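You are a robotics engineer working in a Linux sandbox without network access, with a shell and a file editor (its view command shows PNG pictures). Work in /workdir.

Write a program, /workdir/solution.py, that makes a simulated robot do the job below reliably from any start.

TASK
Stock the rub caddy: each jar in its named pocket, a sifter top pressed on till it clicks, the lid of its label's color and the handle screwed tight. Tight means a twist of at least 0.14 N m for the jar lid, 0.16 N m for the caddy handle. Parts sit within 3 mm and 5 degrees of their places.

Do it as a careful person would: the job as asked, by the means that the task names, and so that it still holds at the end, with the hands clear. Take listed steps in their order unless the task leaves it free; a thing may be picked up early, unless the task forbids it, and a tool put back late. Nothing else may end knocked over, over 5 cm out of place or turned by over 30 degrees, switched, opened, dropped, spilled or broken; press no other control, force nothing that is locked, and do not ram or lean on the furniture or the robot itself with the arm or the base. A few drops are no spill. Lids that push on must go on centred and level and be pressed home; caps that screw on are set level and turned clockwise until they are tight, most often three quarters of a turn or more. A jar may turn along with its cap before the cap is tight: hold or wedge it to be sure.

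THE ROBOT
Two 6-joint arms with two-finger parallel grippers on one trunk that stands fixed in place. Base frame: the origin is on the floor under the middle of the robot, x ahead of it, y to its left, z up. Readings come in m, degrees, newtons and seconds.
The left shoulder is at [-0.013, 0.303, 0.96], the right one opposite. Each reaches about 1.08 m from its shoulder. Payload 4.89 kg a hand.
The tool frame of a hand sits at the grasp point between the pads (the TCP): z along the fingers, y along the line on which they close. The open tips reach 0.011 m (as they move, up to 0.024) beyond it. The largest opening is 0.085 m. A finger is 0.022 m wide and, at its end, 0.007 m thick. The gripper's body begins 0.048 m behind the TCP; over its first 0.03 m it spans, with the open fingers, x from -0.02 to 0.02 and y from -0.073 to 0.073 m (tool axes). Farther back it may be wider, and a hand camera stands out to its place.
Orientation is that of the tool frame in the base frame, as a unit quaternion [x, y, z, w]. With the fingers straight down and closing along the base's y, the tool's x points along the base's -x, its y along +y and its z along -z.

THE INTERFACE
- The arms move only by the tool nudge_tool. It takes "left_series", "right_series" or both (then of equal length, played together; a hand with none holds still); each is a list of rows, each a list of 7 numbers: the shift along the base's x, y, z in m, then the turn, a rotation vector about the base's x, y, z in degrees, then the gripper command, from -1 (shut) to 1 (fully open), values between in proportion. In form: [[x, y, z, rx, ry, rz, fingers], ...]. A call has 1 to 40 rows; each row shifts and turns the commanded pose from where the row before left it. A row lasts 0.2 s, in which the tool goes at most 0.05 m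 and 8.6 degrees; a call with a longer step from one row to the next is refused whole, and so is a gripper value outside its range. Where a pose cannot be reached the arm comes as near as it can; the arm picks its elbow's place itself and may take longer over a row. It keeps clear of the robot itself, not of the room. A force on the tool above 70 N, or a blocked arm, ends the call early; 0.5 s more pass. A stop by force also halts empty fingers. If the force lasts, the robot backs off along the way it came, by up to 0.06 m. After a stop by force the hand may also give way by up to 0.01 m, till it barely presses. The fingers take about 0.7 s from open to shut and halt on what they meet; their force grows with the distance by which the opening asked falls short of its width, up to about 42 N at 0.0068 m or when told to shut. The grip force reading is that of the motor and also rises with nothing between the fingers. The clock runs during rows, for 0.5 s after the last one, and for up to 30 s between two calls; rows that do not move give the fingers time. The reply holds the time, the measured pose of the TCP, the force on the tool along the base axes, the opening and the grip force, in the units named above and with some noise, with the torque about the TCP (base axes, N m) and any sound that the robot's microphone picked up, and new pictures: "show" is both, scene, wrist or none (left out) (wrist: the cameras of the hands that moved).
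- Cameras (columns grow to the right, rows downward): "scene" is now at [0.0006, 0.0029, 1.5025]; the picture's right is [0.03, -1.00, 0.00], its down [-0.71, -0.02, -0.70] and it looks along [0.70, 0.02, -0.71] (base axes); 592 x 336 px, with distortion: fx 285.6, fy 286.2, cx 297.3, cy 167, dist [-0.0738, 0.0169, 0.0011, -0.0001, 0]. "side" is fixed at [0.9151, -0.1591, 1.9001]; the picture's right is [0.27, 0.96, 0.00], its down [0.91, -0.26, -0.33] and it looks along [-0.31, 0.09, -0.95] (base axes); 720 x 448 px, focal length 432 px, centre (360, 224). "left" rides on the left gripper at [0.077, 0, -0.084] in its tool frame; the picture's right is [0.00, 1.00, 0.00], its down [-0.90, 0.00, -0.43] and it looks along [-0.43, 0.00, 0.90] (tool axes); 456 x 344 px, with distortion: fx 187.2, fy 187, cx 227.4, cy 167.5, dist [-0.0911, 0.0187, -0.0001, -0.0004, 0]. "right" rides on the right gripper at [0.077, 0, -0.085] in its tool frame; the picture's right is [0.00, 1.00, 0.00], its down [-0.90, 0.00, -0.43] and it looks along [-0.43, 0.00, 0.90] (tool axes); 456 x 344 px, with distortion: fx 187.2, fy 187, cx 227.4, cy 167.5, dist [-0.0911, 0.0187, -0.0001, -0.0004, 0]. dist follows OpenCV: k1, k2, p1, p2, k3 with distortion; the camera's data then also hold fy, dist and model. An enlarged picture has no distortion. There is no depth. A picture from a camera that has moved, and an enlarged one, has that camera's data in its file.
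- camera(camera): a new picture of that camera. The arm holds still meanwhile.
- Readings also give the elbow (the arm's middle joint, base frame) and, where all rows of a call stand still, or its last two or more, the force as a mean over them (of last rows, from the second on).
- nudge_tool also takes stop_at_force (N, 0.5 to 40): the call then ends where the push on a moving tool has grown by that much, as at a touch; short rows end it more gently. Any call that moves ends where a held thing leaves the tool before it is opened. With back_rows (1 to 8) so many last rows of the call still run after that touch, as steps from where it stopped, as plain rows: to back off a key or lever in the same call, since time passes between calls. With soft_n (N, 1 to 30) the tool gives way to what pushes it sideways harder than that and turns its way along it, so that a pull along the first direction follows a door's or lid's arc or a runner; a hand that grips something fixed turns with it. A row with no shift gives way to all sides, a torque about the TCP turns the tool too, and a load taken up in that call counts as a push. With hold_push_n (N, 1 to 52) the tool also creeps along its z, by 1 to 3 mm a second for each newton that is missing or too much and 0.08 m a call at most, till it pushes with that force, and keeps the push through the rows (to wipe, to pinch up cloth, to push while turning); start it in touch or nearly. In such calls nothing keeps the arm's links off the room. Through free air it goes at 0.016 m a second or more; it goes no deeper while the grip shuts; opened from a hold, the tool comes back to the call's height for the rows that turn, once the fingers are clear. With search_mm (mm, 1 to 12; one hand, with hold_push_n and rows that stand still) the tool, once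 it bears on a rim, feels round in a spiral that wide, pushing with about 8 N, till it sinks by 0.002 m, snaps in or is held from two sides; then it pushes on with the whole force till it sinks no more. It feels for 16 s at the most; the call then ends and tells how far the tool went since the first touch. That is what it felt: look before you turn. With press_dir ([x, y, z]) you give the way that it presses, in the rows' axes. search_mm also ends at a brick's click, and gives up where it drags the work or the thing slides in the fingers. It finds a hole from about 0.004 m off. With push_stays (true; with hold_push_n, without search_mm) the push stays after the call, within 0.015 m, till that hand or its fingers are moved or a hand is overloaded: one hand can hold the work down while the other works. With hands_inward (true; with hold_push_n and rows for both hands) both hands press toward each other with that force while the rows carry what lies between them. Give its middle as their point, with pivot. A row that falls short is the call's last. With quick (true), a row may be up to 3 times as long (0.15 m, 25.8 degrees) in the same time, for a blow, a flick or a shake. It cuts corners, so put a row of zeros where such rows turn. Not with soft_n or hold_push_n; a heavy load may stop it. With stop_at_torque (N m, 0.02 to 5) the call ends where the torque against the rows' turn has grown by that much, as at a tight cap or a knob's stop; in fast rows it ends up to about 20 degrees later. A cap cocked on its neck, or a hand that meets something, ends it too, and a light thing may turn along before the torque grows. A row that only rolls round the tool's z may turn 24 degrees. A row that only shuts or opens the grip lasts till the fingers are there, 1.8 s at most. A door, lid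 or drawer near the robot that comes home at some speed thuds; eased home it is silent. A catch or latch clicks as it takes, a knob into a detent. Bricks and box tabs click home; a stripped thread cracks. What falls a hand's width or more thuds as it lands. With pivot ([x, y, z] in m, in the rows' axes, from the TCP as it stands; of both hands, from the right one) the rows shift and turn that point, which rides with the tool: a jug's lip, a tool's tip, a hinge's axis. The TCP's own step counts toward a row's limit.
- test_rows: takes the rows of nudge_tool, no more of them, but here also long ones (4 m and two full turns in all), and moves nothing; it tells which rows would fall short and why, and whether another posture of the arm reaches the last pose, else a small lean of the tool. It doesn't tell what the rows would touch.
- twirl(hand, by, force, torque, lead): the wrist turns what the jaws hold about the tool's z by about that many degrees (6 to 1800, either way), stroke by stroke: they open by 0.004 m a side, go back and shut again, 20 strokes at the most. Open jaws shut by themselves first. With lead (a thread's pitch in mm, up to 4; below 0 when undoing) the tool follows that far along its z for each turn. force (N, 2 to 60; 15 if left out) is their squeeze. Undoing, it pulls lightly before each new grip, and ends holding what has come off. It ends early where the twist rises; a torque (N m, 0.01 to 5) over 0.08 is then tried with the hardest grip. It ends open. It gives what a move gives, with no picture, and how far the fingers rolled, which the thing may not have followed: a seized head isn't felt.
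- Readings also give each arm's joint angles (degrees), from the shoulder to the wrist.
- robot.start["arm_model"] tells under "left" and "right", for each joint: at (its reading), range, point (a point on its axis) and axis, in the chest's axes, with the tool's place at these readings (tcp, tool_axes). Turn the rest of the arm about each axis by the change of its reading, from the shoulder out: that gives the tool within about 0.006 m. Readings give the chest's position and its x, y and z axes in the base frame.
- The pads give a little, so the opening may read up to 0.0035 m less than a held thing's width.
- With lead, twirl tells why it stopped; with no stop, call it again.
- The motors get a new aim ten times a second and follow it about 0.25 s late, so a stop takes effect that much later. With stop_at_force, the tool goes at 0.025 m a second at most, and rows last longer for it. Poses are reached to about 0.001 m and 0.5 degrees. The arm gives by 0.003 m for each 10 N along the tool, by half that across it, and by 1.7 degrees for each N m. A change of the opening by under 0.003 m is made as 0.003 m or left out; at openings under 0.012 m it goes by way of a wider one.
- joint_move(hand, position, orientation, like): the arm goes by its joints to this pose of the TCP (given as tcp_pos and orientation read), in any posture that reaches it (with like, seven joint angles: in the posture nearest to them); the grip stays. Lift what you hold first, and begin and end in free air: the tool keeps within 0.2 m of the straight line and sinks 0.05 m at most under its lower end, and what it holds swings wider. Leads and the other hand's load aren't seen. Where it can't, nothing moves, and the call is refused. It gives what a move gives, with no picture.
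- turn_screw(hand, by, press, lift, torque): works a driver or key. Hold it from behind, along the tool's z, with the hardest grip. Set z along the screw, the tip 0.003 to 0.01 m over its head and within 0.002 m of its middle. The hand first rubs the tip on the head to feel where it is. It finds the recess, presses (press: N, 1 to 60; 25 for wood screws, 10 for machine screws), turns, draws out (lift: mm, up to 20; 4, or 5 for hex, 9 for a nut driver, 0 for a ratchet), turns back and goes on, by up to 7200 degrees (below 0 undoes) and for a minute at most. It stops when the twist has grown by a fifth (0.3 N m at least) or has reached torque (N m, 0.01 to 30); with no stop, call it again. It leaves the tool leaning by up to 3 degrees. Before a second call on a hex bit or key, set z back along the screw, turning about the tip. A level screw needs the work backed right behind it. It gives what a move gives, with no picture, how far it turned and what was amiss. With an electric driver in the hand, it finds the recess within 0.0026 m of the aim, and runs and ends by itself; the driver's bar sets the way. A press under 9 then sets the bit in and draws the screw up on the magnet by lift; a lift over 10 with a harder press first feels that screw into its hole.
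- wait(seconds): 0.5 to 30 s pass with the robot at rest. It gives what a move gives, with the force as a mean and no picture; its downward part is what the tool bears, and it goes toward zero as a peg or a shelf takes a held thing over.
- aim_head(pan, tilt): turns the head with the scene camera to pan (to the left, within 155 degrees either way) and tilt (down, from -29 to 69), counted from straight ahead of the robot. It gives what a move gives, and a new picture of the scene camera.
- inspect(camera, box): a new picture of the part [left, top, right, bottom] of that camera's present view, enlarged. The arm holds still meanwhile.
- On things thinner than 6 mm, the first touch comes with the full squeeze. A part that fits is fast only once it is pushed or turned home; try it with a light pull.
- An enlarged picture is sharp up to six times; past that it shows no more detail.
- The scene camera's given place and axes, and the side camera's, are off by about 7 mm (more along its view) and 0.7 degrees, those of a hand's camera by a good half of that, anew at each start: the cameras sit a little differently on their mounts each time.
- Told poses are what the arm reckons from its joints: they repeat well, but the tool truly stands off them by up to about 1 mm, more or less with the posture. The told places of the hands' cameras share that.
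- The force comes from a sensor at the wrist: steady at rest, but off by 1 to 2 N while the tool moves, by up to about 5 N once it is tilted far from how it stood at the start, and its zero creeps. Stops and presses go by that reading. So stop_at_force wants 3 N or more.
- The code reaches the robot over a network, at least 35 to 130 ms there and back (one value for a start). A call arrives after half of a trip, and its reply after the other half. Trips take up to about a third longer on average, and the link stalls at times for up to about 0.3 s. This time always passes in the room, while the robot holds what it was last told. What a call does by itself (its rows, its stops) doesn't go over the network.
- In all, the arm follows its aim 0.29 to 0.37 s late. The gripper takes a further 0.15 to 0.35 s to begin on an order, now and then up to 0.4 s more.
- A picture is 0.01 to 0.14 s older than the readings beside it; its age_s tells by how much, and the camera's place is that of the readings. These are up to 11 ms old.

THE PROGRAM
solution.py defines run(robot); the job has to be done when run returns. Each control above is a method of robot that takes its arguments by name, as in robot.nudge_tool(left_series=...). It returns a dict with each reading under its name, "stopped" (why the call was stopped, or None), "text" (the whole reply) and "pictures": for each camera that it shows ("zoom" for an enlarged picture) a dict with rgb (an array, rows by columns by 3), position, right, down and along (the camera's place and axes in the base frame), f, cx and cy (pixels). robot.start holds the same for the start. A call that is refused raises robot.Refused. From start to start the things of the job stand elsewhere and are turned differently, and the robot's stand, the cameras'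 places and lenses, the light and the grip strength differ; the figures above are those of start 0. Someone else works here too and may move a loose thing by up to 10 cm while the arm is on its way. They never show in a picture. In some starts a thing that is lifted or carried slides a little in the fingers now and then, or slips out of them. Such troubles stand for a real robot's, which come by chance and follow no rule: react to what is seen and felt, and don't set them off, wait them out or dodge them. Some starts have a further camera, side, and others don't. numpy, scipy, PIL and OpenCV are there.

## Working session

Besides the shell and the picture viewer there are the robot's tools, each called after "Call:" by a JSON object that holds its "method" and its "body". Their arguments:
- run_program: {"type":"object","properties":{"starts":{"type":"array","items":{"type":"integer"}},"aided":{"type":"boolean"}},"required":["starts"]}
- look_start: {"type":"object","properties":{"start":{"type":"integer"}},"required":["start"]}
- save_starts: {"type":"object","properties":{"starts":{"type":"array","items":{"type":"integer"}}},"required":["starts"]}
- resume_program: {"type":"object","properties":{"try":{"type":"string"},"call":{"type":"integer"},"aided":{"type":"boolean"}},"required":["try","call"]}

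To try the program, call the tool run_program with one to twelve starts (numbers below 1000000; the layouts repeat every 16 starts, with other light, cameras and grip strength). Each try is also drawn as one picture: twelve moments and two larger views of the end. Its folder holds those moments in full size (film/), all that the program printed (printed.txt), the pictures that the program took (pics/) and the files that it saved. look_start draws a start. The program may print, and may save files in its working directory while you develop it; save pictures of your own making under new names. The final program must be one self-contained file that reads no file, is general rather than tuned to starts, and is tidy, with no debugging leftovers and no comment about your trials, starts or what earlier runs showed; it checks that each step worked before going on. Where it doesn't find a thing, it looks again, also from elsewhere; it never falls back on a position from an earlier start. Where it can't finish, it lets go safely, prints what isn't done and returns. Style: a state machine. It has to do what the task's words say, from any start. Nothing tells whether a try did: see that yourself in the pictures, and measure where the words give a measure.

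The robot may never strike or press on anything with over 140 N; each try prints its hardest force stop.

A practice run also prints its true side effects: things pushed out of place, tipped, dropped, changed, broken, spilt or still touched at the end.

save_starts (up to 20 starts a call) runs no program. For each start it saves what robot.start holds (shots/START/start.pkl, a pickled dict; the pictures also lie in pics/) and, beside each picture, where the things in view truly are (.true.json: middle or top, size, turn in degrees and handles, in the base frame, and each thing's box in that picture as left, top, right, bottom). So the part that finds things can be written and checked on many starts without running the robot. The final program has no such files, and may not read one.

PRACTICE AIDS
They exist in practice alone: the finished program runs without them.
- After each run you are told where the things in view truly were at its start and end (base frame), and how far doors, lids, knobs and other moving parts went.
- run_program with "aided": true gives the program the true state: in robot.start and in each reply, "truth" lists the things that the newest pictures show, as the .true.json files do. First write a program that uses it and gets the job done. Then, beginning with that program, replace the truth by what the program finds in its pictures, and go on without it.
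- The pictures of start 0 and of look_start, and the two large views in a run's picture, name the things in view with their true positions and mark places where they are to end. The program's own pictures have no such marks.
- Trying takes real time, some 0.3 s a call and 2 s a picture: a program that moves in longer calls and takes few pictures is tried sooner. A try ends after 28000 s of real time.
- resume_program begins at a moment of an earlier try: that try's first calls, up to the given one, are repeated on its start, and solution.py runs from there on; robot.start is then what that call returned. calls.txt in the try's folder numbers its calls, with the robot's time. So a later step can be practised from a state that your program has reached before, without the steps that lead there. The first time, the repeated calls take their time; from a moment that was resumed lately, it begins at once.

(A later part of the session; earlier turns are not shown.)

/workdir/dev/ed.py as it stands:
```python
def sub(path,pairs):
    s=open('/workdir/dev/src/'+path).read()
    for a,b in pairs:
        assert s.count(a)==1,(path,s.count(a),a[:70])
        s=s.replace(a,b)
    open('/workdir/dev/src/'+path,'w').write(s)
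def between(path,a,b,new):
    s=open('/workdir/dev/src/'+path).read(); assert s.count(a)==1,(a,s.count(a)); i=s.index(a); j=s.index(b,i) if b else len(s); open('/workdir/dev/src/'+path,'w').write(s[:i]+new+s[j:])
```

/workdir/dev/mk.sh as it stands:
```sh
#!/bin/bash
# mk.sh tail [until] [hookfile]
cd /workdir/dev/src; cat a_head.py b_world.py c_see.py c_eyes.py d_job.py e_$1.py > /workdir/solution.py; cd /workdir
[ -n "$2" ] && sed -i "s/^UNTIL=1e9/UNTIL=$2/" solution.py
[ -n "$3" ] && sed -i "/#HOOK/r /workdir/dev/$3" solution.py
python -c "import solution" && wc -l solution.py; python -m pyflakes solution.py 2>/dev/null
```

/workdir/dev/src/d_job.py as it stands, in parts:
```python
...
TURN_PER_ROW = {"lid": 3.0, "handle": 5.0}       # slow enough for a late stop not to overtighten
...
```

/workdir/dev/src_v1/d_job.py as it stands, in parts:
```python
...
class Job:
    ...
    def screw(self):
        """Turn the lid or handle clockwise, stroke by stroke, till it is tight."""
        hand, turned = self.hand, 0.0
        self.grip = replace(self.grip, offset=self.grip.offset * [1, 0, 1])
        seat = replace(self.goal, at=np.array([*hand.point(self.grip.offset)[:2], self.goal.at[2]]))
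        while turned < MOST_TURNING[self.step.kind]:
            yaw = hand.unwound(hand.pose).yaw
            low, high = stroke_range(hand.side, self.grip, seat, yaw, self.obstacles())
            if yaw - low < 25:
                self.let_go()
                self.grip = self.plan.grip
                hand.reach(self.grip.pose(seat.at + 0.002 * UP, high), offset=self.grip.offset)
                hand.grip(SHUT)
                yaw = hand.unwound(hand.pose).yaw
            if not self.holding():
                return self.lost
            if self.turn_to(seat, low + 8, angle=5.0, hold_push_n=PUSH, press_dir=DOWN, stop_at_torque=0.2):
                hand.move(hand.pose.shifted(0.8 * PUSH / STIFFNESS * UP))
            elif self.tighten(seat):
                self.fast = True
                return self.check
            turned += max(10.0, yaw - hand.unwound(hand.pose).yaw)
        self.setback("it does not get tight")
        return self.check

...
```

```bash
cd /workdir/dev && cat src/d_job.py
```

```text
# ---------------------------------------------------------------------------------------------- the job

TRAVEL_FLOOR = COUNTER + 0.140       # nothing that is carried hangs lower than this
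DOWN = [0.0, 0.0, -1.0]
TIGHT = 0.26                         # N m; the sensor's scatter leaves this well over what is asked
PUSH = 7.0                           # N, down on a lid or the handle while it is turned
STIFFNESS = 1500.0                   # N/m, of the arm under such a push
PAD_GIVE = 0.0004                    # how far a light touch moves a held part in the pads
RESTS_ON = {"sifter": "jar", "lid": "sifter"}
MOST_SETBACKS = 10.0                 # a step is given up after so many, the job after four times as many
MOST_FAULTS = 3                      # refused calls and failed computations
MOST_TURNING = {"lid": 1000.0, "handle": 2400.0}
TURN_PER_ROW = {"lid": 3.0, "handle": 5.0}       # slow enough for a late stop not to overtighten
# Where a part's bottom is, above its seat, when it first meets what it goes on and when it is well on it.
MEETS = {"jar": 0.024, "sifter": 0.007, "lid": 0.016, "handle": 0.014}
ENTERED = {"jar": 0.003, "sifter": 0.004, "lid": 0.009, "handle": 0.009}
# Where the hands look from: (ahead, to the left) of the caddy, and their swing.
NEAR_LOOKS = [(-0.06, -0.17, 0.0), (-0.15, 0.0, 0.0), (-0.06, 0.17, 0.0)]
FAR_LOOKS = [(-0.20, -0.38, -15.0), (0.0, -0.30, -10.0), (-0.26, -0.10, 0.0), (0.02, 0.0, 0.0), (0.0, 0.30, 10.0), (-0.20, 0.34, 15.0)]
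# Shifts of the aim (ahead, to the left) for tries after the first.
AIM_SHIFTS = 0.0014 * np.array([(0, 0), (0, 0), (0, 1), (0, -1), (-1, 0), (1, 0), (-2, 0), (2, 0),
                                (-1, 1.5), (-1, -1.5), (1, 1.5), (1, -1.5)])


@dataclass(eq=False)
class Step:
    kind: str
    pocket: int
    done: bool = False
    setbacks: float = 0.0


class Job:
    """The state machine. Each state is a method that returns the next one."""

    def __init__(self, robot):
        self.robot = robot
        self.hands = {side: Hand(robot, side) for side in SIDES}
        self.eyes = Eyes(robot)
        self.steps = [Step(kind, pocket) for kind in ("jar", "sifter", "lid") for pocket in range(4)] + [Step("handle", 0)]
        self.hand = None                 # the hand at work; the other one is parked
        self.caddy = None
        self.loose = []                  # the parts that lie about
        self.area = None                 # outline of the part of the counter that they came from
        self.step = self.part = self.plan = self.grip = self.goal = None
        self.source = None               # the held part as it lay on the counter
        self.aims = 0                    # tries at seating the held part
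        self.farther = 0.0               # how much farther off its seat is than it looks
        self.clicks = 0                  # as they stood when the held part was taken
        self.fast = False                # whether it has clicked or been screwed home
        self.fresh = False               # whether the counter has been surveyed since a part was last taken
        self.stale = False               # whether parts may lie otherwise than they are listed
        self.fallen = False              # whether parts may have fallen over
        self.misses = ()                 # the poses in which a hand has failed to take a part
        self.faults = 0

    def run(self):
        state = self.find_caddy
        while state and self.faults < 2 * MOST_FAULTS:
            try:
                state = state()
            except Exception as fault:
                self.faults += 1
                self.say(f"{state.__name__} failed: {fault!r}")
                state = self.recover
        undone = [self.title(step) for step in self.steps if not step.done]
        self.say("not done: " + ", ".join(undone) if undone else "the caddy is stocked")

    # ------------------------------------------------------------------ bookkeeping

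    def title(self, step):
        return "the handle" if step.kind == "handle" else f"the {step.kind} of pocket {self.eyes.pocket_name(step.pocket)}"

    def say(self, text):
        print(f"[{max(hand.reply['t'] for hand in self.hands.values()):5.0f} s] {text}")

    def setback(self, text, weight=1.0):
        self.step.setbacks += weight
        self.say(f"{self.title(self.step)}: {text}")

    def missed(self, text):
        """Note that the planned pick has failed, so that others are preferred to it."""
        self.misses += (self.plan.pick,)
        self.setback(text)

    def want(self, step):
        """The kind and colour of the step's part."""
        return step.kind, self.eyes.pocket_colour(step.pocket) if step.kind in ("jar", "lid") else ""

    def seat(self, step):
        return replace(seat_of(self.caddy, step.kind, step.pocket), colour=self.want(step)[1])

    def seated(self):
        return [self.seat(step) for step in self.steps if step.done]

    def fixed(self):
        return [self.caddy] + self.seated()

    def obstacles(self, without=None):
        return self.fixed() + [wall_behind(self.caddy)] + [thing for thing in self.loose if thing is not without]

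    def tall_things(self):
        """What may hide a piece of the caddy."""
        return self.seated() + [thing for thing in self.loose if thing.kind == "jar"]

    def held(self):
        """The part in the fingers."""
        pose = self.hand.pose
        return replace(self.part, at=self.hand.point(self.grip.offset), yaw=pose.yaw, pitch=wrap(pose.tilt - self.grip.lean), spin=0.0)

    def open_steps(self):
        """The steps that are due: those of the earliest kind that can still be tried."""
        if self.faults >= MOST_FAULTS or sum(step.setbacks for step in self.steps) > 4 * MOST_SETBACKS:
            return []
        for kind in ("jar", "sifter", "lid", "handle"):
            ready = {step.pocket for step in self.steps if step.kind == RESTS_ON.get(kind) and step.done}
            steps = [step for step in self.steps if step.kind == kind and not step.done and step.setbacks < MOST_SETBACKS
                     and (kind not in RESTS_ON or step.pocket in ready)]
            if steps:
                return steps
        return []

    def parts_for(self, step):
        return [thing for thing in self.loose if (thing.kind, thing.colour) == self.want(step)]

    def straying(self, thing):
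        """How far the thing stands out of the area, which is known to be bare counter."""
        return max(0.0, *(-cv2.pointPolygonTest(self.area, tuple(map(float, end[:2])), True) for end in thing.spine()[[1, -2]]))

    def free_places(self, thing):
        """Places of the counter to leave a thing at, the handiest first."""
        middle = np.mean(self.area, axis=0)
        places = np.array([[*(middle + shift), COUNTER] for shift in itertools.product(np.arange(-0.4, 0.41, 0.025), repeat=2)
                           if cv2.pointPolygonTest(self.area, tuple(map(float, middle + shift)), True) > 0.022])
        room = np.min([other.gap(places + 0.005 * UP) for other in self.obstacles(thing)], axis=0)
        rank = np.linalg.norm(places[:, :2] - middle, axis=1) - 4 * np.minimum(room, 0.085)
        return [places[index] for index in np.argsort(rank) if room[index] > 0.04][:40]

    # ------------------------------------------------------------------ moves that several states share

    def park(self, hand, swing=65.0):
        """Lift the hand high and swing it out to its own side, clear of the other arm."""
        outward = swing if hand.side == "left" else -swing
        place = arm_base(hand.side) + 0.32 * heading(outward) + 0.39 * UP
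        return hand.travel(Pose(place, outward / 2, 0.0), place[2])

    def use(self, side):
        if self.hand is not self.hands[side]:
            other = self.hands[SIDES[1 - SIDES.index(side)]]
            if not (self.park(other) or self.park(other)):
                raise RuntimeError(f"the {other.side} arm does not get out of the way")
            self.hand = self.hands[side]
        return self.hand

    def calibrate(self, hand):
        """Look at the caddy from three sides, to learn how the hand's camera sits. False if it is not seen."""
        if hand.side not in self.eyes.mounts:
            views = []
            for pose in calibration_poses(hand.side, self.caddy):
                hand.travel(pose, COUNTER + 0.2, opening=FULL_OPENING)
                views += self.eyes.look_along(hand, self.caddy, self.tall_things())
            self.caddy = self.eyes.calibrate(hand.side, views, self.caddy) or self.caddy
        return hand.side in self.eyes.mounts

    def follow_caddy(self, view):
        """Whether the view shows that the caddy has been moved; its new place is kept."""
        seen = self.eyes.caddy_in(view, self.caddy)
        moved = seen is not None and (flat_distance(seen.at, self.caddy.at) > 0.005 or abs(wrap(seen.yaw - self.caddy.yaw)) > 2.0)
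        self.caddy = seen if moved else self.caddy
        return moved

    def carry(self, pose):
        """Take the held part to pose, over everything on the counter. False if it is lost on the way."""
        # On its way to a seat a lying part turns upright only as it climbs; on any other way it may swing round.
        hangs = (self.hand.pose.at - self.held().at)[2] if self.plan.seats else np.linalg.norm(self.grip.offset)
        return self.hand.travel(pose, TRAVEL_FLOOR + max(0.03, hangs)) and self.holding()

    def holding(self):
        return min(self.grip.width, self.plan.spot[1]) - 0.005 < self.hand.width < self.grip.width + 0.005

    def let_go(self):
        for room in (LEAVING_ROOM, TAKING_ROOM, 2 * TAKING_ROOM):
            if abs(self.hand.grip(self.grip.width + room) - self.hand.opening) < 0.003 and self.hand.read("gripper_force") < 8:
                break
        self.hand.sync()

    def rise(self, height):
        self.hand.travel(self.hand.pose.shifted(height * UP), 0.0)

    # ------------------------------------------------------------------ states

    def find_caddy(self):
        """Look for the caddy with the head, and make sure of it with a hand's camera."""
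        doubtful = []
        for swing, pan, tilt in ((0, None, None), (0, 0, 35), (0, 35, 42), (0, -35, 42), (65, 0, 35)):
            self.hand = None
            for hand in self.hands.values():
                self.park(hand, swing)
            if pan is not None:
                self.robot.aim_head(pan=pan, tilt=tilt)
            for guess in self.eyes.caddy_from_head():
                if guess.score < 0.4:
                    doubtful.append(guess)
                elif self.make_sure_of(guess):
                    return self.survey
        if any(self.make_sure_of(guess) for guess in sorted(doubtful, key=lambda guess: -guess.score)[:2]):
            return self.survey
        self.say("the caddy is nowhere to be seen")
        return self.finish

    def make_sure_of(self, guess):
        """Whether a hand's camera bears out that the caddy stands there."""
        side, pose = overlook(guess, -0.12, 0.0, 0.0, None)
        hand = self.use(side)
        hand.travel(pose, pose.at[2])
        self.caddy = self.eyes.caddy_near(hand, guess)
        return self.caddy is not None and self.calibrate(hand)

    def survey(self):
        """Look over the counter round the caddy and list the loose parts; look farther while any is missing."""
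        if not self.open_steps():
            return self.finish
        wanted = [self.want(step) for step in self.steps if not step.done]
        views, found, order = [], [], -1 if self.hand.side == "left" else 1
        for place in NEAR_LOOKS[::order] + FAR_LOOKS[::-order]:
            side, pose = overlook(self.caddy, *place, self.hand.side)
            hand = self.use(side)
            self.calibrate(hand)
            hand.travel(pose, pose.at[2], opening=FULL_OPENING)
            views.append(self.eyes.look(hand))
            self.follow_caddy(views[-1].without(self.tall_things()))
            found += self.eyes.scan(hand, views[-1], wanted, self.loose + found, self.fixed(), self.fallen or place in FAR_LOOKS)
            parts = best_of(found, wanted, views, self.fixed())
            if len(views) >= len(NEAR_LOOKS) and sum(part.score > 0.65 for part in parts) == len(wanted):
                break
        self.loose, self.fresh, self.stale = [replace(part, misses=self.misses) for part in parts], True, False
        if self.area is None:
            self.area = footprint([self.caddy] + self.loose)
        return self.choose

    def choose(self):
        """Pick the next carry."""
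        steps = self.open_steps()
        if not steps:
            return self.finish
        if self.stale:
            return self.survey
        if not any(step.done for step in self.steps) and self.plan_clearing(steps[0]):
            return self.fetch
        pairs = [(step, part) for step in steps for part in self.parts_for(step)]
        if not pairs:
            self.step = steps[0]
            self.setback("not found, looking again", 3.0)
            return self.survey
        # A jar that has fallen over or onto the caddy comes first: it is in the way of the others, and they would shut it in.
        astray = [(step, part) for step, part in pairs if part.kind == "jar" and (not part.upright or height_of(part) > 0.006)]
        others = [pair for pair in pairs if pair not in astray]
        if self.plan_carry(astray) or any(self.plan_unseating(*pair) for pair in astray) or self.plan_carry(others):
            return self.push if isinstance(self.plan, Push) else self.fetch
        self.step = pairs[0][0]
        self.setback("the hands cannot get at it", 3.5)
        return self.survey

    def plan_carry(self, pairs):
        """Plan the cheapest way to get on with one of these (step, part). False if there is none."""
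        for planner in (self.plan_direct, self.plan_relay, self.plan_push):
            options = []
            for step, part in pairs:
                if step.kind == "sifter" and options and step is not options[0][2]:
                    break
                plan = planner(step, part)
                if plan:
                    options.append((plan.cost + 0.4 * (self.hand.side != plan.side) + step.setbacks, len(options), step, part, plan))
            if options:
                self.step, self.part, self.plan = min(options)[2:]
                return True
        return False

    def plan_direct(self, step, part):
        return plan_seating(part, self.seat(step), self.obstacles(part))

    def plan_relay(self, step, part):
        """Plan to put the part where, and how, it can be seated from or else stood up."""
        seat, obstacles = self.seat(step), self.obstacles(part)

        def cost_from(there):
            if there.lying and there.kind != "handle":
                return taking_cost(there, obstacles)
            plan = plan_seating(there, seat, obstacles)
            return plan.cost if plan else math.inf
< truncated lines 292-393 >
...w if yaw is None else yaw)
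            return self.set_aside if yaw is None or self.step.setbacks >= MOST_SETBACKS else self.bring
        return self.aim

    def looking_pose(self, point):
        """The pose in which the held part is at point, and leans so that the camera sees under it."""
        return self.grip.pose(point, self.plan.yaw, max(0.0, 20.0 - self.grip.lean))

    def find_seat(self):
        """Where the held part is to go, as the camera shows it, or None."""
        step, seat = self.step, self.seat(self.step)
        if step.kind in RESTS_ON:
            below = self.seat(Step(RESTS_ON[step.kind], step.pocket))
            seen = self.eyes.measure_seated(self.hand, below, self.beside(seat) + [self.held()])
            return seen and replace(seat, at=seen.at + seat.at - below.at)
        seen = self.eyes.measure_caddy(self.hand, self.caddy, seat.point(MEETS[step.kind] * UP), self.tall_things() + [self.held()])
        if seen is None:
            return None
        self.caddy = replace(seen, at=np.array([*seen.at[:2], COUNTER]))
        return replace(seat_of(seen, step.kind, step.pocket), colour=seat.colour)

    def beside(self, seat):
        return [thing for thing in self.tall_things() if flat_distance(thing.at, seat.at) > 0.02]

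    def aim(self):
        """Bring the part near its seat and measure both."""
        step, hand = self.step, self.hand
        gap = MEETS[step.kind] + (0.045 if step.kind in RESTS_ON else 0.014)
        if not hand.travel(self.looking_pose(self.seat(step).at + gap * UP), 0.0) or not self.holding():
            return self.lost
        self.grip = self.eyes.measure_grip(hand, self.held(), self.grip) or self.grip
        self.goal = self.find_seat()
        if self.goal is None:
            self.setback("its seat is not where it was")
            return self.set_aside
        seated = self.grip.pose(self.goal.at, self.plan.yaw)
        if clearance(hand.side, seated, self.grip.width + LEAVING_ROOM, self.obstacles()) < 0.0005:
            self.setback("the part has slid too far in the fingers")
            return self.set_aside
        return self.insert

    def insert(self):
        """Lower the part onto its seat, and feel whether it went on."""
        kind, hand, grip = self.step.kind, self.hand, self.grip
        yaw = self.plan.yaw + (wrap(self.goal.yaw - self.plan.yaw, 90.0) if kind == "jar" else 0.0)
        ahead = heading(yaw)
        seat = self.goal.at + self.farther * ahead + AIM_SHIFTS[self.aims] @ np.array([ahead, heading(yaw + 90)])
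        rim = seat + MEETS[kind] * UP
        if kind in CAPS:
            # With its near edge dipped, a cap hooks round the neck and draws it to the middle as it is levelled.
            way = [grip.pose(rim + 0.001 * (forward * ahead + up * UP), yaw, dip) for forward, up, dip in (
                (-4, 10, 12), (-4, 4, 12), (-4, 1.2, 12), (-2, 1.2, 12), (0, 1.2, 12), (2, 1.1, 12), (2, 0.8, 12),
                (2, -0.3, 8), (1.5, -1.3, 4), (1, -2.2, 0), (0, -3, 0))]
            hand.travel(way[0], 0.0)
            hand.play(way)
        else:
            above = grip.pose(rim + 0.005 * UP, yaw)
            hand.reach(above, offset=grip.offset, within=0.0005)
        hand.move(grip.pose(seat - 0.002 * UP, yaw), step=0.003, stop_at_force=10 if kind == "jar" else 5)
        if not self.holding():
            return self.lost
        height = hand.point(grip.offset)[2] - seat[2]
        if height < ENTERED[kind]:
            return {"jar": self.check, "sifter": self.press}.get(kind, self.screw)
        self.say(f"{self.title(self.step)}: stopped {height * 1000:.1f} mm above its seat")
        hand.move(hand.pose.shifted((MEETS[kind] + 0.008 - min(height, MEETS[kind])) * UP), step=0.006)
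        self.aims += 1
        if kind == "handle":
            # The stud is seen at a slant: if its top is lower than it looked, it is farther off by about as much.
            self.farther = float(np.clip(STUD_HEIGHT - PAD_GIVE - height, -0.002, 0.002))
        if self.aims < len(AIM_SHIFTS):
            return self.aim
        self.setback("it does not go on", 2.5)
        return self.set_aside

    def press(self):
        """Press the held sifter till it clicks, for as long as the pads do not slide on it."""
        hand = self.hand
        height, depth, sunk = hand.read("tcp_pos")[2], 0.0, 0.0
        for push in [0.008] + [0.002] * 9:
            if hand.clicks > self.clicks or sunk > 0.003:
                break
            hand.move(hand.pose.shifted(-push * UP), step=0.002)
            depth, sunk = depth + push, height - hand.read("tcp_pos")[2]
        hand.move(hand.pose.shifted((depth - sunk) * UP), step=0.005)
        self.fast = hand.clicks > self.clicks
        return self.check if self.fast else self.press_on_top

    def press_on_top(self):
        """Press the sifter home with the shut finger tips, provided that it sits level."""
        hand = self.hand
        if not self.sits_well(self.look_at_seat()):
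            return self.check
        hand.grip(SHUT)
        tips = np.array([math.copysign(0.011, hand.pose.tilt) * (abs(hand.pose.tilt) > 5), 0.0, tip_length(SHUT)])
        on_top = Pose.placing(tips, self.goal.point([0.0, 0.0, SIFTER_HEIGHT]), hand.pose.yaw, hand.pose.tilt)
        for force in (26, 33, 40):
            hand.reach(on_top.shifted(0.008 * UP))
            hand.move(on_top.shifted(-0.04 * UP), step=0.002, stop_at_force=force)
            self.fast = hand.clicks > self.clicks
            if self.fast:
                return self.check
        self.say(f"{self.title(self.step)}: pressed hard, but no click was heard")
        return self.check

    def screw(self):
        """Turn the lid or handle clockwise, stroke by stroke, till it is tight."""
        hand, turned = self.hand, 0.0
        self.grip = replace(self.grip, offset=self.grip.offset * [1, 0, 1])
        seat = replace(self.goal, at=np.array([*hand.point(self.grip.offset)[:2], self.goal.at[2]]))
        while turned < MOST_TURNING[self.step.kind]:
            yaw = hand.unwound(hand.pose).yaw
            low, high = stroke_range(hand.side, self.grip, seat, yaw, self.obstacles())
            if yaw - low < 25 or not self.holding():
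                self.let_go()
                self.grip = self.plan.grip
                hand.reach(self.grip.pose(seat.at + 0.002 * UP, high), offset=self.grip.offset)
                hand.grip(SHUT)
                yaw = hand.unwound(hand.pose).yaw
            if not self.holding():
                return self.check
            if self.turn_to(seat, low + 8, angle=TURN_PER_ROW[self.step.kind], hold_push_n=PUSH, press_dir=DOWN, stop_at_torque=0.2):
                hand.move(hand.pose.shifted(0.8 * PUSH / STIFFNESS * UP))
            elif self.tighten(seat):
                self.fast = True
                return self.check
            turned += max(10.0, yaw - hand.unwound(hand.pose).yaw)
        self.setback("it does not get tight", MOST_SETBACKS)
        return self.check

    def turn_to(self, seat, yaw, **options):
        """Turn the held part about its axis, at the height that it has."""
        foot = np.array([*seat.at[:2], self.hand.point(self.grip.offset)[2]])
        return self.hand.move(self.grip.pose(foot, yaw), offset=self.grip.offset, **options)

    def twist(self, seat):
        """The torque about the seat's axis."""
        hand = self.hand
        return float(hand.read("wrist_torque")[2] + np.cross(hand.read("tcp_pos") - seat.at, hand.read("ft_force"))[2])

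    def tighten(self, seat):
        """Turn on in small steps. True, with the part let go, if the twist proves it tight."""
        hand = self.hand
        yaw, idle = hand.pose.yaw, self.twist(seat)
        for count in range(1, 11):
            self.turn_to(seat, yaw - 2.0 * count)
            twist = self.twist(seat)
            if twist - idle > TIGHT + 0.04:
                self.let_go()
                twist -= self.twist(seat)
                if twist > TIGHT - 0.02:
                    self.say(f"{self.title(self.step)}: tight at {twist:.2f} N m")
                    return True
                hand.grip(SHUT)
                return False
            if count >= 4 and twist - idle < 0.07:
                break
        return False

    def look_at_seat(self):
        """Let go, draw back and measure the part on its seat; None if it is not there."""
        hand = self.hand
        if hand.opening == SHUT and hand.width > 0.01:
            self.let_go()
        self.rise(max(0.0, self.goal.at[2] + 0.055 - hand.point(self.grip.offset)[2]))
        seen = self.eyes.measure_seated(hand, self.goal, self.beside(self.goal))
        if seen is None:
            hand.travel(within_reach(hand.side, self.grip.pose(self.goal.at + 0.06 * UP, self.plan.yaw, 20.0 - self.grip.lean)), 0.0)
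            seen = self.eyes.measure_seated(hand, self.goal, self.beside(self.goal))
        return seen

    def sits_well(self, seen):
        return (seen is not None and flat_distance(seen.at, self.goal.at) < 0.004
                and abs(seen.at[2] - self.goal.at[2]) < 0.0035 and abs(seen.pitch) < 5.0)

    def check(self):
        """See whether the part sits as it should."""
        seen = self.look_at_seat()
        if self.sits_well(seen) and (self.fast or self.step.kind not in MOST_TURNING):
            self.step.done = True
            self.say(f"{self.title(self.step)}: done")
            return self.choose
        self.setback("it does not sit as it should")
        self.fallen |= seen is None
        if seen is None or self.fast or self.step.setbacks >= MOST_SETBACKS:
            return self.survey
        self.part = replace(seen, yaw=self.hand.pose.yaw)
        return self.take_off

    def take_off(self):
        """Take a part that sits badly off its seat, to set it anew."""
        hand = self.hand
        pick = self.plan.grip.pose(self.part.at, self.part.yaw)
        hand.move(pick.shifted(0.035 * UP), opening=self.grip.width + TAKING_ROOM)
        hand.move(pick, step=0.005, stop_at_force=7)
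        hand.grip(SHUT)
        at, axes = hand.measured()
        self.grip = Grip((self.part.at - at) @ axes * [1, 0, 1], pick.tilt - self.part.pitch, self.grip.width)
        self.rise(0.03)
        return self.aim

    def set_aside(self):
        """Find a free place for the held part; failing that, it goes back to where it was."""
        part, hand, plan = self.part, self.hand, self.plan
        self.stale = True
        pitch = math.copysign(90.0, -self.grip.lean) if part.kind == "handle" else 0.0
        for place in self.free_places(part):
            for goal in resting(part, place, hand.side, pitch):
                if not self.straying(goal) and stands_free(goal, self.obstacles()):
                    _, yaw = best_put(hand.side, self.grip, goal, self.obstacles(), False)
                    if yaw is not None:
                        self.plan = replace(plan, goal=replace(goal, yaw=yaw), yaw=yaw, seats=False)
                        return self.put_down
        self.plan = replace(plan, goal=replace(self.source, yaw=plan.pick.yaw, pitch=wrap(plan.pick.tilt - plan.grip.lean)), seats=False)
        return self.put_down

    def put_down(self):
        """Leave the held part on the counter."""
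        hand, goal = self.hand, self.plan.goal
        arrived = self.carry(within_reach(hand.side, self.grip.pose(goal.at + 0.04 * UP, goal.yaw, goal.pitch)))
        if not self.holding() or not arrived and self.step.setbacks < MOST_SETBACKS:
            return self.lost
        self.grip = self.eyes.measure_grip(hand, self.held(), self.grip) or self.grip
        hand.move(self.grip.pose(goal.at + 0.025 * UP, goal.yaw, goal.pitch), offset=self.grip.offset, stop_at_force=7)
        hand.move(self.grip.pose(goal.at - 0.001 * UP, goal.yaw, goal.pitch), step=0.004, stop_at_force=4)
        self.let_go()
        self.rise(0.05)
        self.loose.append(goal)
        if goal.kind != "handle" and not self.source.upright:
            self.setback("stood up" if goal.upright else "laid on its side, to be stood up", 0.5)
            self.stale = self.fallen = True
        return self.choose

    def lost(self):
        """The part has shifted in the fingers or left them, or the hand has met something."""
        held_as_before = self.holding()
        self.rise(0.04)
        if self.hand.width > 0.01:
            self.setback("the hand met something on its way" if held_as_before else "the part has shifted in the fingers")
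            self.grip = replace(self.grip, width=self.hand.width)
            self.fallen |= not held_as_before
            return self.set_aside
        self.setback("the part has slipped out of the fingers")
        self.fallen = True
        return self.survey

    def recover(self):
        """After a fault, leave a held part on its seat or on the counter, and look again."""
        hand = self.hand
        if self.area is None:
            return self.find_caddy if self.faults < MOST_FAULTS else self.finish
        hand.sync()
        if hand.opening == SHUT and hand.width > 0.01:
            if self.plan.seats and np.linalg.norm(self.held().at - self.seat(self.step).at) < ENTERED[self.step.kind] + 0.003:
                return self.check
            return self.lost
        return self.survey

    def finish(self):
        if self.hand:
            self.park(self.hand)
        return None


def facing(caddy):
    """The heading in which the robot looks across the caddy."""
    return caddy.yaw + 90 if heading(caddy.yaw + 90) @ caddy.at > 0 else caddy.yaw - 90


def footprint(things):
    """The convex outline of the piece of the counter that the things stand on."""
    return cv2.convexHull(np.vstack([hull for thing in things for hull in hulls_of(thing)])[:, :2].astype(np.float32))[:, 0]


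def wall_behind(caddy):
    """Stands for the wall and what is kept along it: the arms stay out of all that lies 0.23 m or more behind the caddy."""
    return Thing("wall", caddy.at + 0.33 * heading(facing(caddy)), facing(caddy))


def overlook(caddy, ahead, along, swing, side_at_work):
    """The side and pose of a hand that looks down from high over this place by the caddy."""
    wish = Pose(caddy.at + turn(facing(caddy)) @ [ahead, along, 0.30], facing(caddy) + swing, 0.0)
    poses = {side: within_reach(side, wish) for side in SIDES}

    def cost(side):
        return flat_distance(poses[side].at, wish.at) + (posture(side, poses[side]) is None) - 0.04 * (side == side_at_work)

    side = min(SIDES, key=cost)
    return side, poses[side]


def calibration_poses(side, caddy):
    along = heading(facing(caddy) + 90)
    centre = caddy.at + along * np.clip((arm_base(side) - caddy.at) @ along, -0.1, 0.1)
    return [within_reach(side, Pose(centre + height * UP - 0.04 * heading(facing(caddy) + swing), facing(caddy) + swing, tilt))
            for swing, tilt, height in ((-35.0, 10.0, 0.21), (35.0, 10.0, 0.21), (0.0, 30.0, 0.18))]
```

```bash
cd /workdir/dev && python - <<'E'
from ed import *
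sub('d_job.py',[('''TURN_PER_ROW = {"lid": 3.0, "handle": 5.0}       # slow enough for a late stop not to overtighten
''',''),('angle=TURN_PER_ROW[self.step.kind], hold_push_n','angle=5.0, hold_push_n')])
E
./mk.sh run; cd /workdir; cp solution.py dev/final_v3.py; diff solution.py dev/final_v2.py; grep -n "open(\|imwrite\|pickle\|truth\|np.save\|np.load" solution.py; md5sum solution.py; sed -n 1,60p solution.py
```

```text
2102 solution.py
1420d1419
< PAD_GIVE = 0.0004                    # how far a light touch moves a held part in the pads
1459d1457
<         self.farther = 0.0               # how much farther off its seat is than it looks
1779c1777
<         self.aims, self.farther, self.clicks, self.fast, self.fresh = 0, 0.0, hand.clicks, False, False
---
>         self.aims, self.clicks, self.fast, self.fresh = 0, hand.clicks, False, False
1849c1847
<         seat = self.goal.at + self.farther * ahead + AIM_SHIFTS[self.aims] @ np.array([ahead, heading(yaw + 90)])
---
>         seat = self.goal.at + AIM_SHIFTS[self.aims] @ np.array([ahead, heading(yaw + 90)])
1870,1872d1867
<         if kind == "handle":
<             # The stud is seen at a slant: if its top is lower than it looked, it is farther off by about as much.
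<             self.farther = float(np.clip(STUD_HEIGHT - PAD_GIVE - height, -0.002, 0.002))
5dcea4e3917f981ae22ef74b5043a4f5  solution.py
"""Stock the rub caddy: jars into their named pockets, then sifters, lids and the handle.

Everything is found with the cameras. The head finds the caddy, the hand cameras survey the counter,
and each part, grip and seat is measured from close by just before it is used. The job runs as a
state machine (class Job); a step that does not check out is undone and tried again.

Lengths are in metres and angles in degrees, in the robot's base frame.
"""
import copy
import itertools
import math
from dataclasses import dataclass, field, replace

import cv2
import numpy as np
from scipy.optimize import least_squares, linear_sum_assignment
from scipy.spatial.transform import Rotation

UP = np.array([0.0, 0.0, 1.0])
COUNTER = 0.910                      # height of the work top

# The parts. Heights count from a part's own bottom.
CADDY_SIZE = np.array([0.360, 0.090, 0.036])
POCKET_ALONG = (-0.1345, -0.0575, 0.0575, 0.1345)
POCKET_ACROSS = 0.007                # pockets and stud lie this far off the middle, away from the labels
POCKET_FLOOR = 0.012
JAR_WIDTH, JAR_DIAGONAL, JAR_SHOULDER, JAR_HEIGHT = 0.044, 0.058, 0.081, 0.097
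SIFTER_RADIUS, SIFTER_HEIGHT = 0.018, 0.009
LID_RADIUS, LID_HEIGHT = 0.022, 0.020
HANDLE_LENGTH, HANDLE_RADIUS = 0.133, 0.015
STUD_RADIUS, STUD_HEIGHT = 0.004, 0.014
NAME_HALF_LENGTH, NAME_ACROSS = 0.0325, (-0.041, -0.021)       # the name tags on top of the caddy
LABEL_OUT, LABEL_HALF_WIDTH, LABEL_SPAN = 0.0225, 0.01815, (0.0338, 0.0698)     # on each face of a jar
LABEL_MIDDLE = sum(LABEL_SPAN) / 2
HOLE_RING, HOLE_RADIUS = 0.00885, 0.0024                       # the sifter's holes
HOLE_TURNS = np.arange(-25.0, 35.0, 10.0)                      # turns to try them in; they repeat every 60 degrees
# Profiles of the turned parts, as (radius, height); the handle's in three convex pieces.
SIFTER_PROFILE = ((0.01828, 0.0), (0.01828, 0.0081), (0.01735, 0.009))
LID_PROFILE = ((0.02225, 0.0002), (0.02225, 0.0183), (0.0205, 0.0199))
HANDLE_PIECES = (((0.015, 0.0), (0.015, 0.0152), (0.00815, 0.0277)),
                 ((0.00815, 0.0277), (0.007, 0.1045)),
                 ((0.007, 0.1045), (0.015, 0.1125), (0.015, 0.1264), (0.0095, 0.1322)))
CAPS = ("sifter", "lid")
NAMES = ("BEEF", "PORK", "CHICKEN", "LAMB")
COLOURS = ("red", "blue", "yellow", "green")


# ---------------------------------------------------------------------------------------------- geometry

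def wrap(angle, period=360.0):
    return (angle + period / 2) % period - period / 2


def heading(yaw):
    return np.array([math.cos(math.radians(yaw)), math.sin(math.radians(yaw)), 0.0])


def bearing(vector):
    return math.degrees(math.atan2(vector[1], vector[0]))
```

Call:
{"method": "run_program", "body": {"starts": [81204,81205,81206,81207], "aided": false}}

```text
start 81204: the program ran to its end; ended at 946 s after 580 calls; force stops 0; side effects: none; picture: runs/042_start81204/film.png
truly, at the start (base frame, m): rub caddy middle [0.914, -0.088, 0.935], turned 90.0 degrees; beef rub jar middle [0.887, -0.325, 0.958], turned -17.0 degrees; pork rub jar middle [0.781, 0.136, 0.958], turned -88.0 degrees; chicken rub jar middle [0.764, -0.163, 0.958], turned 171.0 degrees; lamb rub jar middle [0.646, 0.088, 0.958], turned -83.0 degrees; sifter top middle [0.891, 0.139, 0.914], turned -55.0 degrees; jar lid middle [0.738, 0.032, 0.92], turned 160.0 degrees; sifter top middle [0.74, -0.064, 0.914], turned -180.0 degrees; jar lid middle [0.815, 0.002, 0.92], turned 38.0 degrees; sifter top middle [0.664, -0.196, 0.914], turned -154.0 degrees; jar lid middle [0.782, -0.43, 0.92], turned -76.0 degrees; sifter top middle [0.644, -0.267, 0.914], turned 167.0 degrees; jar lid middle [0.678, -0.083, 0.92], turned 72.0 degrees; caddy handle middle [0.738, -0.283, 0.925], turned -173.0 degrees
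truly, at the end (base frame, m): rub caddy middle [0.915, -0.087, 0.935], turned 90.0 degrees; beef rub jar middle [0.909, -0.222, 0.97], turned -2.0 degrees; pork rub jar middle [0.909, -0.145, 0.97], turned -92.0 degrees; chicken rub jar middle [0.908, -0.029, 0.97], turned 178.0 degrees; lamb rub jar middle [0.908, 0.048, 0.97], turned -92.0 degrees; sifter top middle [0.908, -0.029, 1.017], turned -45.0 degrees; jar lid middle [0.909, -0.222, 1.015], turned 29.0 degrees; sifter top middle [0.909, -0.222, 1.017], turned 153.0 degrees; jar lid middle [0.909, -0.145, 1.015], turned -88.0 degrees; sifter top middle [0.909, -0.145, 1.017], turned 178.0 degrees; jar lid middle [0.908, -0.029, 1.015], turned -169.0 degrees; sifter top middle [0.908, 0.048, 1.017], turned -165.0 degrees; jar lid middle [0.908, 0.048, 1.015], turned 18.0 degrees; caddy handle middle [0.908, -0.087, 1.013], turned 171.0 degrees
truly, parts that move: corner drawer slides from 0 (shut) to 425 (open) mm: 0 at the start, 0 to 0 on the way, 0 at the end; cutlery drawer slides from 0 (shut) to 425 (open) mm: 0 at the start, 0 to 0 on the way, 0 at the end; dial turns from 0 (shut) to 355 (open) degrees: 0 at the start, 0 to 0 on the way, 0 at the end; head of the pepper mill turns from 0 (shut) to 3600 (open) degrees: 0 at the start, 0 to 0 on the way, 0 at the end
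[   90 s] the jar of pocket LAMB: done
[  124 s] the jar of pocket BEEF: done
[  149 s] the jar of pocket PORK: done
[  171 s] the jar of pocket CHICKEN: done
[  200 s] the sifter of pocket BEEF: done
[  229 s] the sifter of pocket PORK: done
[  269 s] the sifter of pocket CHICKEN: done
[  298 s] the sifter of pocket LAMB: done
[  404 s] the lid of pocket LAMB: tight at 0.37 N m
[  405 s] the lid of pocket LAMB: done
[  501 s] the lid of pocket BEEF: tight at 0.53 N m
[  502 s] the lid of pocket BEEF: done
[  592 s] the lid of pocket PORK: tight at 0.41 N m
[  594 s] the lid of pocket PORK: done
[  686 s] the lid of pocket CHICKEN: tight at 0.37 N m
[  687 s] the lid of pocket CHICKEN: done
[  938 s] the handle: tight at 0.28 N m
[  939 s] the handle: done
[  946 s] the caddy is stocked

start 81205: the program ran to its end; ended at 1019 s after 609 calls; force stops 0; side effects: none; picture: runs/042_start81205/film.png
truly, at the start (base frame, m): rub caddy middle [0.841, -0.05, 0.935], turned -90.0 degrees; beef rub jar middle [0.781, -0.425, 0.958], turned 103.0 degrees; pork rub jar middle [0.66, 0.202, 0.958], turned 163.0 degrees; chicken rub jar middle [0.612, -0.188, 0.958], turned -3.0 degrees; lamb rub jar middle [0.741, -0.007, 0.958], turned -123.0 degrees; sifter top middle [0.589, 0.249, 0.914], turned 6.0 degrees; jar lid middle [0.626, 0.112, 0.92], turned 47.0 degrees; sifter top middle [0.925, -0.043, 0.914], turned 10.0 degrees; jar lid middle [0.704, 0.092, 0.92], turned 161.0 degrees; sifter top middle [0.944, 0.229, 0.914], turned -108.0 degrees; jar lid middle [0.639, -0.394, 0.92], turned -78.0 degrees; sifter top middle [0.897, -0.347, 0.914], turned -152.0 degrees; jar lid middle [0.741, -0.207, 0.92], turned -141.0 degrees;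 caddy handle middle [0.649, -0.319, 0.925], turned -28.0 degrees
truly, at the end (base frame, m): rub caddy middle [0.84, -0.05, 0.935], turned -90.0 degrees; beef rub jar middle [0.848, 0.085, 0.97], turned 88.0 degrees; pork rub jar middle [0.847, 0.008, 0.97], turned 177.0 degrees; chicken rub jar middle [0.847, -0.108, 0.97], turned -3.0 degrees; lamb rub jar middle [0.847, -0.185, 0.97], turned 177.0 degrees; sifter top middle [0.847, 0.008, 1.017], turned 16.0 degrees; jar lid middle [0.848, 0.085, 1.015], turned -13.0 degrees; sifter top middle [0.847, -0.185, 1.017], turned 5.0 degrees; jar lid middle [0.847, 0.008, 1.015], turned 100.0 degrees; sifter top middle [0.848, 0.085, 1.017], turned -101.0 degrees; jar lid middle [0.847, -0.108, 1.015], turned -168.0 degrees; sifter top middle [0.847, -0.108, 1.017], turned -153.0 degrees; jar lid middle [0.847, -0.185, 1.015], turned 109.0 degrees; caddy handle middle [0.847, -0.05, 1.013], turned -174.0 degrees
truly, parts that move: corner drawer slides from 0 (shut) to 425 (open) mm: 0 at the start, 0 to 0 on the way, 0 at the end; head of the pepper mill turns from 0 (shut) to 3600 (open) degrees: 0 at the start, 0 to 0 on the way, 0 at the end; cutlery drawer slides from 0 (shut) to 425 (open) mm: 0 at the start, 0 to 0 on the way, 0 at the end; dial turns from 0 (shut) to 355 (open) degrees: 0 at the start, 0 to 0 on the way, 0 at the end
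[   87 s] the jar of pocket PORK: done
[  122 s] the jar of pocket LAMB: done
[  144 s] the jar of pocket CHICKEN: done
[  170 s] the jar of pocket BEEF: done
[  182 s] the sifter of pocket BEEF: the fingers closed to 0 mm
[  233 s] the sifter of pocket BEEF: done
[  264 s] the sifter of pocket PORK: done
[  304 s] the sifter of pocket CHICKEN: done
[  330 s] the sifter of pocket LAMB: done
[  417 s] the lid of pocket LAMB: tight at 0.40 N m
[  418 s] the lid of pocket LAMB: done
[  505 s] the lid of pocket CHICKEN: tight at 0.42 N m
[  506 s] the lid of pocket CHICKEN: done
[  598 s] the lid of pocket BEEF: tight at 0.25 N m
[  600 s] the lid of pocket BEEF: done
[  682 s] the lid of pocket PORK: tight at 0.62 N m
[  684 s] the lid of pocket PORK: done
[ 1010 s] the handle: tight at 0.36 N m
[ 1012 s] the handle: done
[ 1019 s] the caddy is stocked

start 81206: the program ran to its end; ended at 1400 s after 939 calls; force stops 0; side effects: none; picture: runs/042_start81206/film.png
truly, at the start (base frame, m): rub caddy middle [0.974, -0.056, 0.935], turned -101.0 degrees; beef rub jar middle [0.792, -0.168, 0.958], turned -9.0 degrees; pork rub jar middle [0.855, 0.177, 0.958], turned -105.0 degrees; chicken rub jar middle [0.723, -0.363, 0.958], turned 2.0 degrees; lamb rub jar middle [0.738, 0.166, 0.958], turned -166.0 degrees; sifter top middle [0.677, 0.012, 0.915], turned -88.0 degrees; jar lid middle [0.739, 0.03, 0.92], turned 173.0 degrees; sifter top middle [0.723, -0.167, 0.914], turned 142.0 degrees; jar lid middle [0.811, 0.055, 0.92], turned -69.0 degrees; sifter top middle [0.847, -0.099, 0.914], turned 48.0 degrees; jar lid middle [0.955, -0.288, 0.92], turned 58.0 degrees; sifter top middle [0.695, -0.286, 0.914], turned 0.0 degrees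; jar lid middle [0.765, -0.087, 0.92], turned -90.0 degrees; caddy handle middle [0.744, -0.23, 0.925], turned -174.0 degrees
truly, at the end (base frame, m): rub caddy middle [0.972, -0.055, 0.935], turned -102.0 degrees; beef rub jar middle [1.006, 0.076, 0.97], turned -14.0 degrees; pork rub jar middle [0.991, 0.0, 0.97], turned -103.0 degrees; chicken rub jar middle [0.967, -0.114, 0.97], turned -13.0 degrees; lamb rub jar middle [0.952, -0.189, 0.97], turned 167.0 degrees; sifter top middle [0.991, 0.0, 1.017], turned -75.0 degrees; jar lid middle [1.006, 0.075, 1.015], turned 97.0 degrees; sifter top middle [1.006, 0.075, 1.017], turned 167.0 degrees; jar lid middle [0.991, 0.0, 1.015], turned -149.0 degrees; sifter top middle [0.967, -0.114, 1.017], turned 12.0 degrees; jar lid middle [0.967, -0.114, 1.015], turned -39.0 degrees; sifter top middle [0.952, -0.189, 1.017], turned -78.0 degrees; jar lid middle [0.952, -0.189, 1.015], turned 147.0 degrees; caddy handle middle [0.979, -0.057, 1.013], turned 162.0 degrees
truly, parts that move: cutlery drawer slides from 0 (shut) to 425 (open) mm: 0 at the start, 0 to 0 on the way, 0 at the end; corner drawer slides from 0 (shut) to 425 (open) mm: 0 at the start, 0 to 0 on the way, 0 at the end; head of the pepper mill turns from 0 (shut) to 3600 (open) degrees: 0 at the start, 0 to 0 on the way, 0 at the end; dial turns from 0 (shut) to 355 (open) degrees: 0 at the start, 0 to 0 on the way, 0 at the end
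[  100 s] the jar of pocket LAMB: done
[  124 s] the jar of pocket CHICKEN: done
[  160 s] the jar of pocket PORK: done
[  184 s] the jar of pocket BEEF: done
[  216 s] the sifter of pocket BEEF: done
[  248 s] the sifter of pocket PORK: done
[  286 s] the sifter of pocket CHICKEN: done
[  318 s] the sifter of pocket LAMB: done
[  437 s] the lid of pocket LAMB: tight at 0.38 N m
[  439 s] the lid of pocket LAMB: done
[  565 s] the lid of pocket CHICKEN: tight at 0.25 N m
[  566 s] the lid of pocket CHICKEN: done
[  729 s] the lid of pocket BEEF: tight at 0.70 N m
[  730 s] the lid of pocket BEEF: done
[  891 s] the lid of pocket PORK: tight at 0.28 N m
[  893 s] the lid of pocket PORK: done
[ 1391 s] the handle: tight at 0.25 N m
[ 1392 s] the handle: done
[ 1400 s] the caddy is stocked

start 81207: the program ran to its end; ended at 865 s after 507 calls; force stops 0; side effects: none; picture: runs/042_start81207/film.png
truly, at the start (base frame, m): rub caddy middle [0.7, -0.508, 0.935], turned -138.0 degrees; beef rub jar middle [0.278, -0.649, 0.958], turned -43.0 degrees; pork rub jar middle [0.666, -0.379, 0.958], turned 121.0 degrees; chicken rub jar middle [0.535, -0.732, 0.958], turned 72.0 degrees; lamb rub jar middle [0.677, -0.205, 0.958], turned 80.0 degrees; sifter top middle [0.483, -0.399, 0.914], turned -47.0 degrees; jar lid middle [0.355, -0.542, 0.92], turned -25.0 degrees; sifter top middle [0.746, -0.32, 0.914], turned 147.0 degrees; jar lid middle [0.605, -0.313, 0.92], turned 58.0 degrees; sifter top middle [0.567, -0.248, 0.915], turned -145.0 degrees; jar lid middle [0.448, -0.453, 0.92], turned 48.0 degrees; sifter top middle [0.579, -0.46, 0.914], turned -123.0 degrees; jar lid middle [0.402, -0.769, 0.92], turned 172.0 degrees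; caddy handle middle [0.488, -0.543, 0.925], turned -132.0 degrees
truly, at the end (base frame, m): rub caddy middle [0.698, -0.507, 0.935], turned -138.0 degrees; beef rub jar middle [0.803, -0.423, 0.97], turned -50.0 degrees; pork rub jar middle [0.746, -0.474, 0.97], turned 40.0 degrees; chicken rub jar middle [0.659, -0.551, 0.97], turned 39.0 degrees; lamb rub jar middle [0.601, -0.602, 0.97], turned 39.0 degrees; sifter top middle [0.659, -0.551, 1.017], turned -104.0 degrees; jar lid middle [0.803, -0.423, 1.015], turned -91.0 degrees; sifter top middle [0.601, -0.602, 1.017], turned 83.0 degrees; jar lid middle [0.746, -0.474, 1.015], turned -94.0 degrees; sifter top middle [0.803, -0.423, 1.017], turned 145.0 degrees; jar lid middle [0.659, -0.551, 1.015], turned -92.0 degrees; sifter top middle [0.746, -0.474, 1.017], turned -170.0 degrees; jar lid middle [0.601, -0.602, 1.015], turned 79.0 degrees; caddy handle middle [0.702, -0.512, 1.013], turned 139.0 degrees; head of the pepper mill middle [0.22, -0.969, 1.053], turned to 0.0 degrees (shut 0.0, open 3600.0)
truly, parts that move: cutlery drawer slides from 0 (shut) to 425 (open) mm: 0 at the start, 0 to 0 on the way, 0 at the end; dial turns from 0 (shut) to 355 (open) degrees: 0 at the start, 0 to 0 on the way, 0 at the end; corner drawer slides from 0 (shut) to 425 (open) mm: 0 at the start, 0 to 0 on the way, 0 at the end; head of the pepper mill turns from 0 (shut) to 3600 (open) degrees: 0 at the start, 0 to 0 on the way, 0 at the end
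[   67 s] the jar of pocket CHICKEN: done
[   92 s] the jar of pocket PORK: done
[  117 s] the jar of pocket LAMB: done
[  144 s] the jar of pocket BEEF: done
[  175 s] the sifter of pocket BEEF: done
[  204 s] the sifter of pocket PORK: done
[  233 s] the sifter of pocket CHICKEN: done
[  261 s] the sifter of pocket LAMB: done
[  342 s] the lid of pocket LAMB: tight at 0.39 N m
[  343 s] the lid of pocket LAMB: done
[  432 s] the lid of pocket CHICKEN: tight at 0.31 N m
[  434 s] the lid of pocket CHICKEN: done
[  525 s] the lid of pocket PORK: tight at 0.34 N m
[  526 s] the lid of pocket PORK: done
[  617 s] the lid of pocket BEEF: tight at 0.36 N m
[  618 s] the lid of pocket BEEF: done
[  858 s] the handle: tight at 0.30 N m
[  860 s] the handle: done
[  865 s] the caddy is stocked
```

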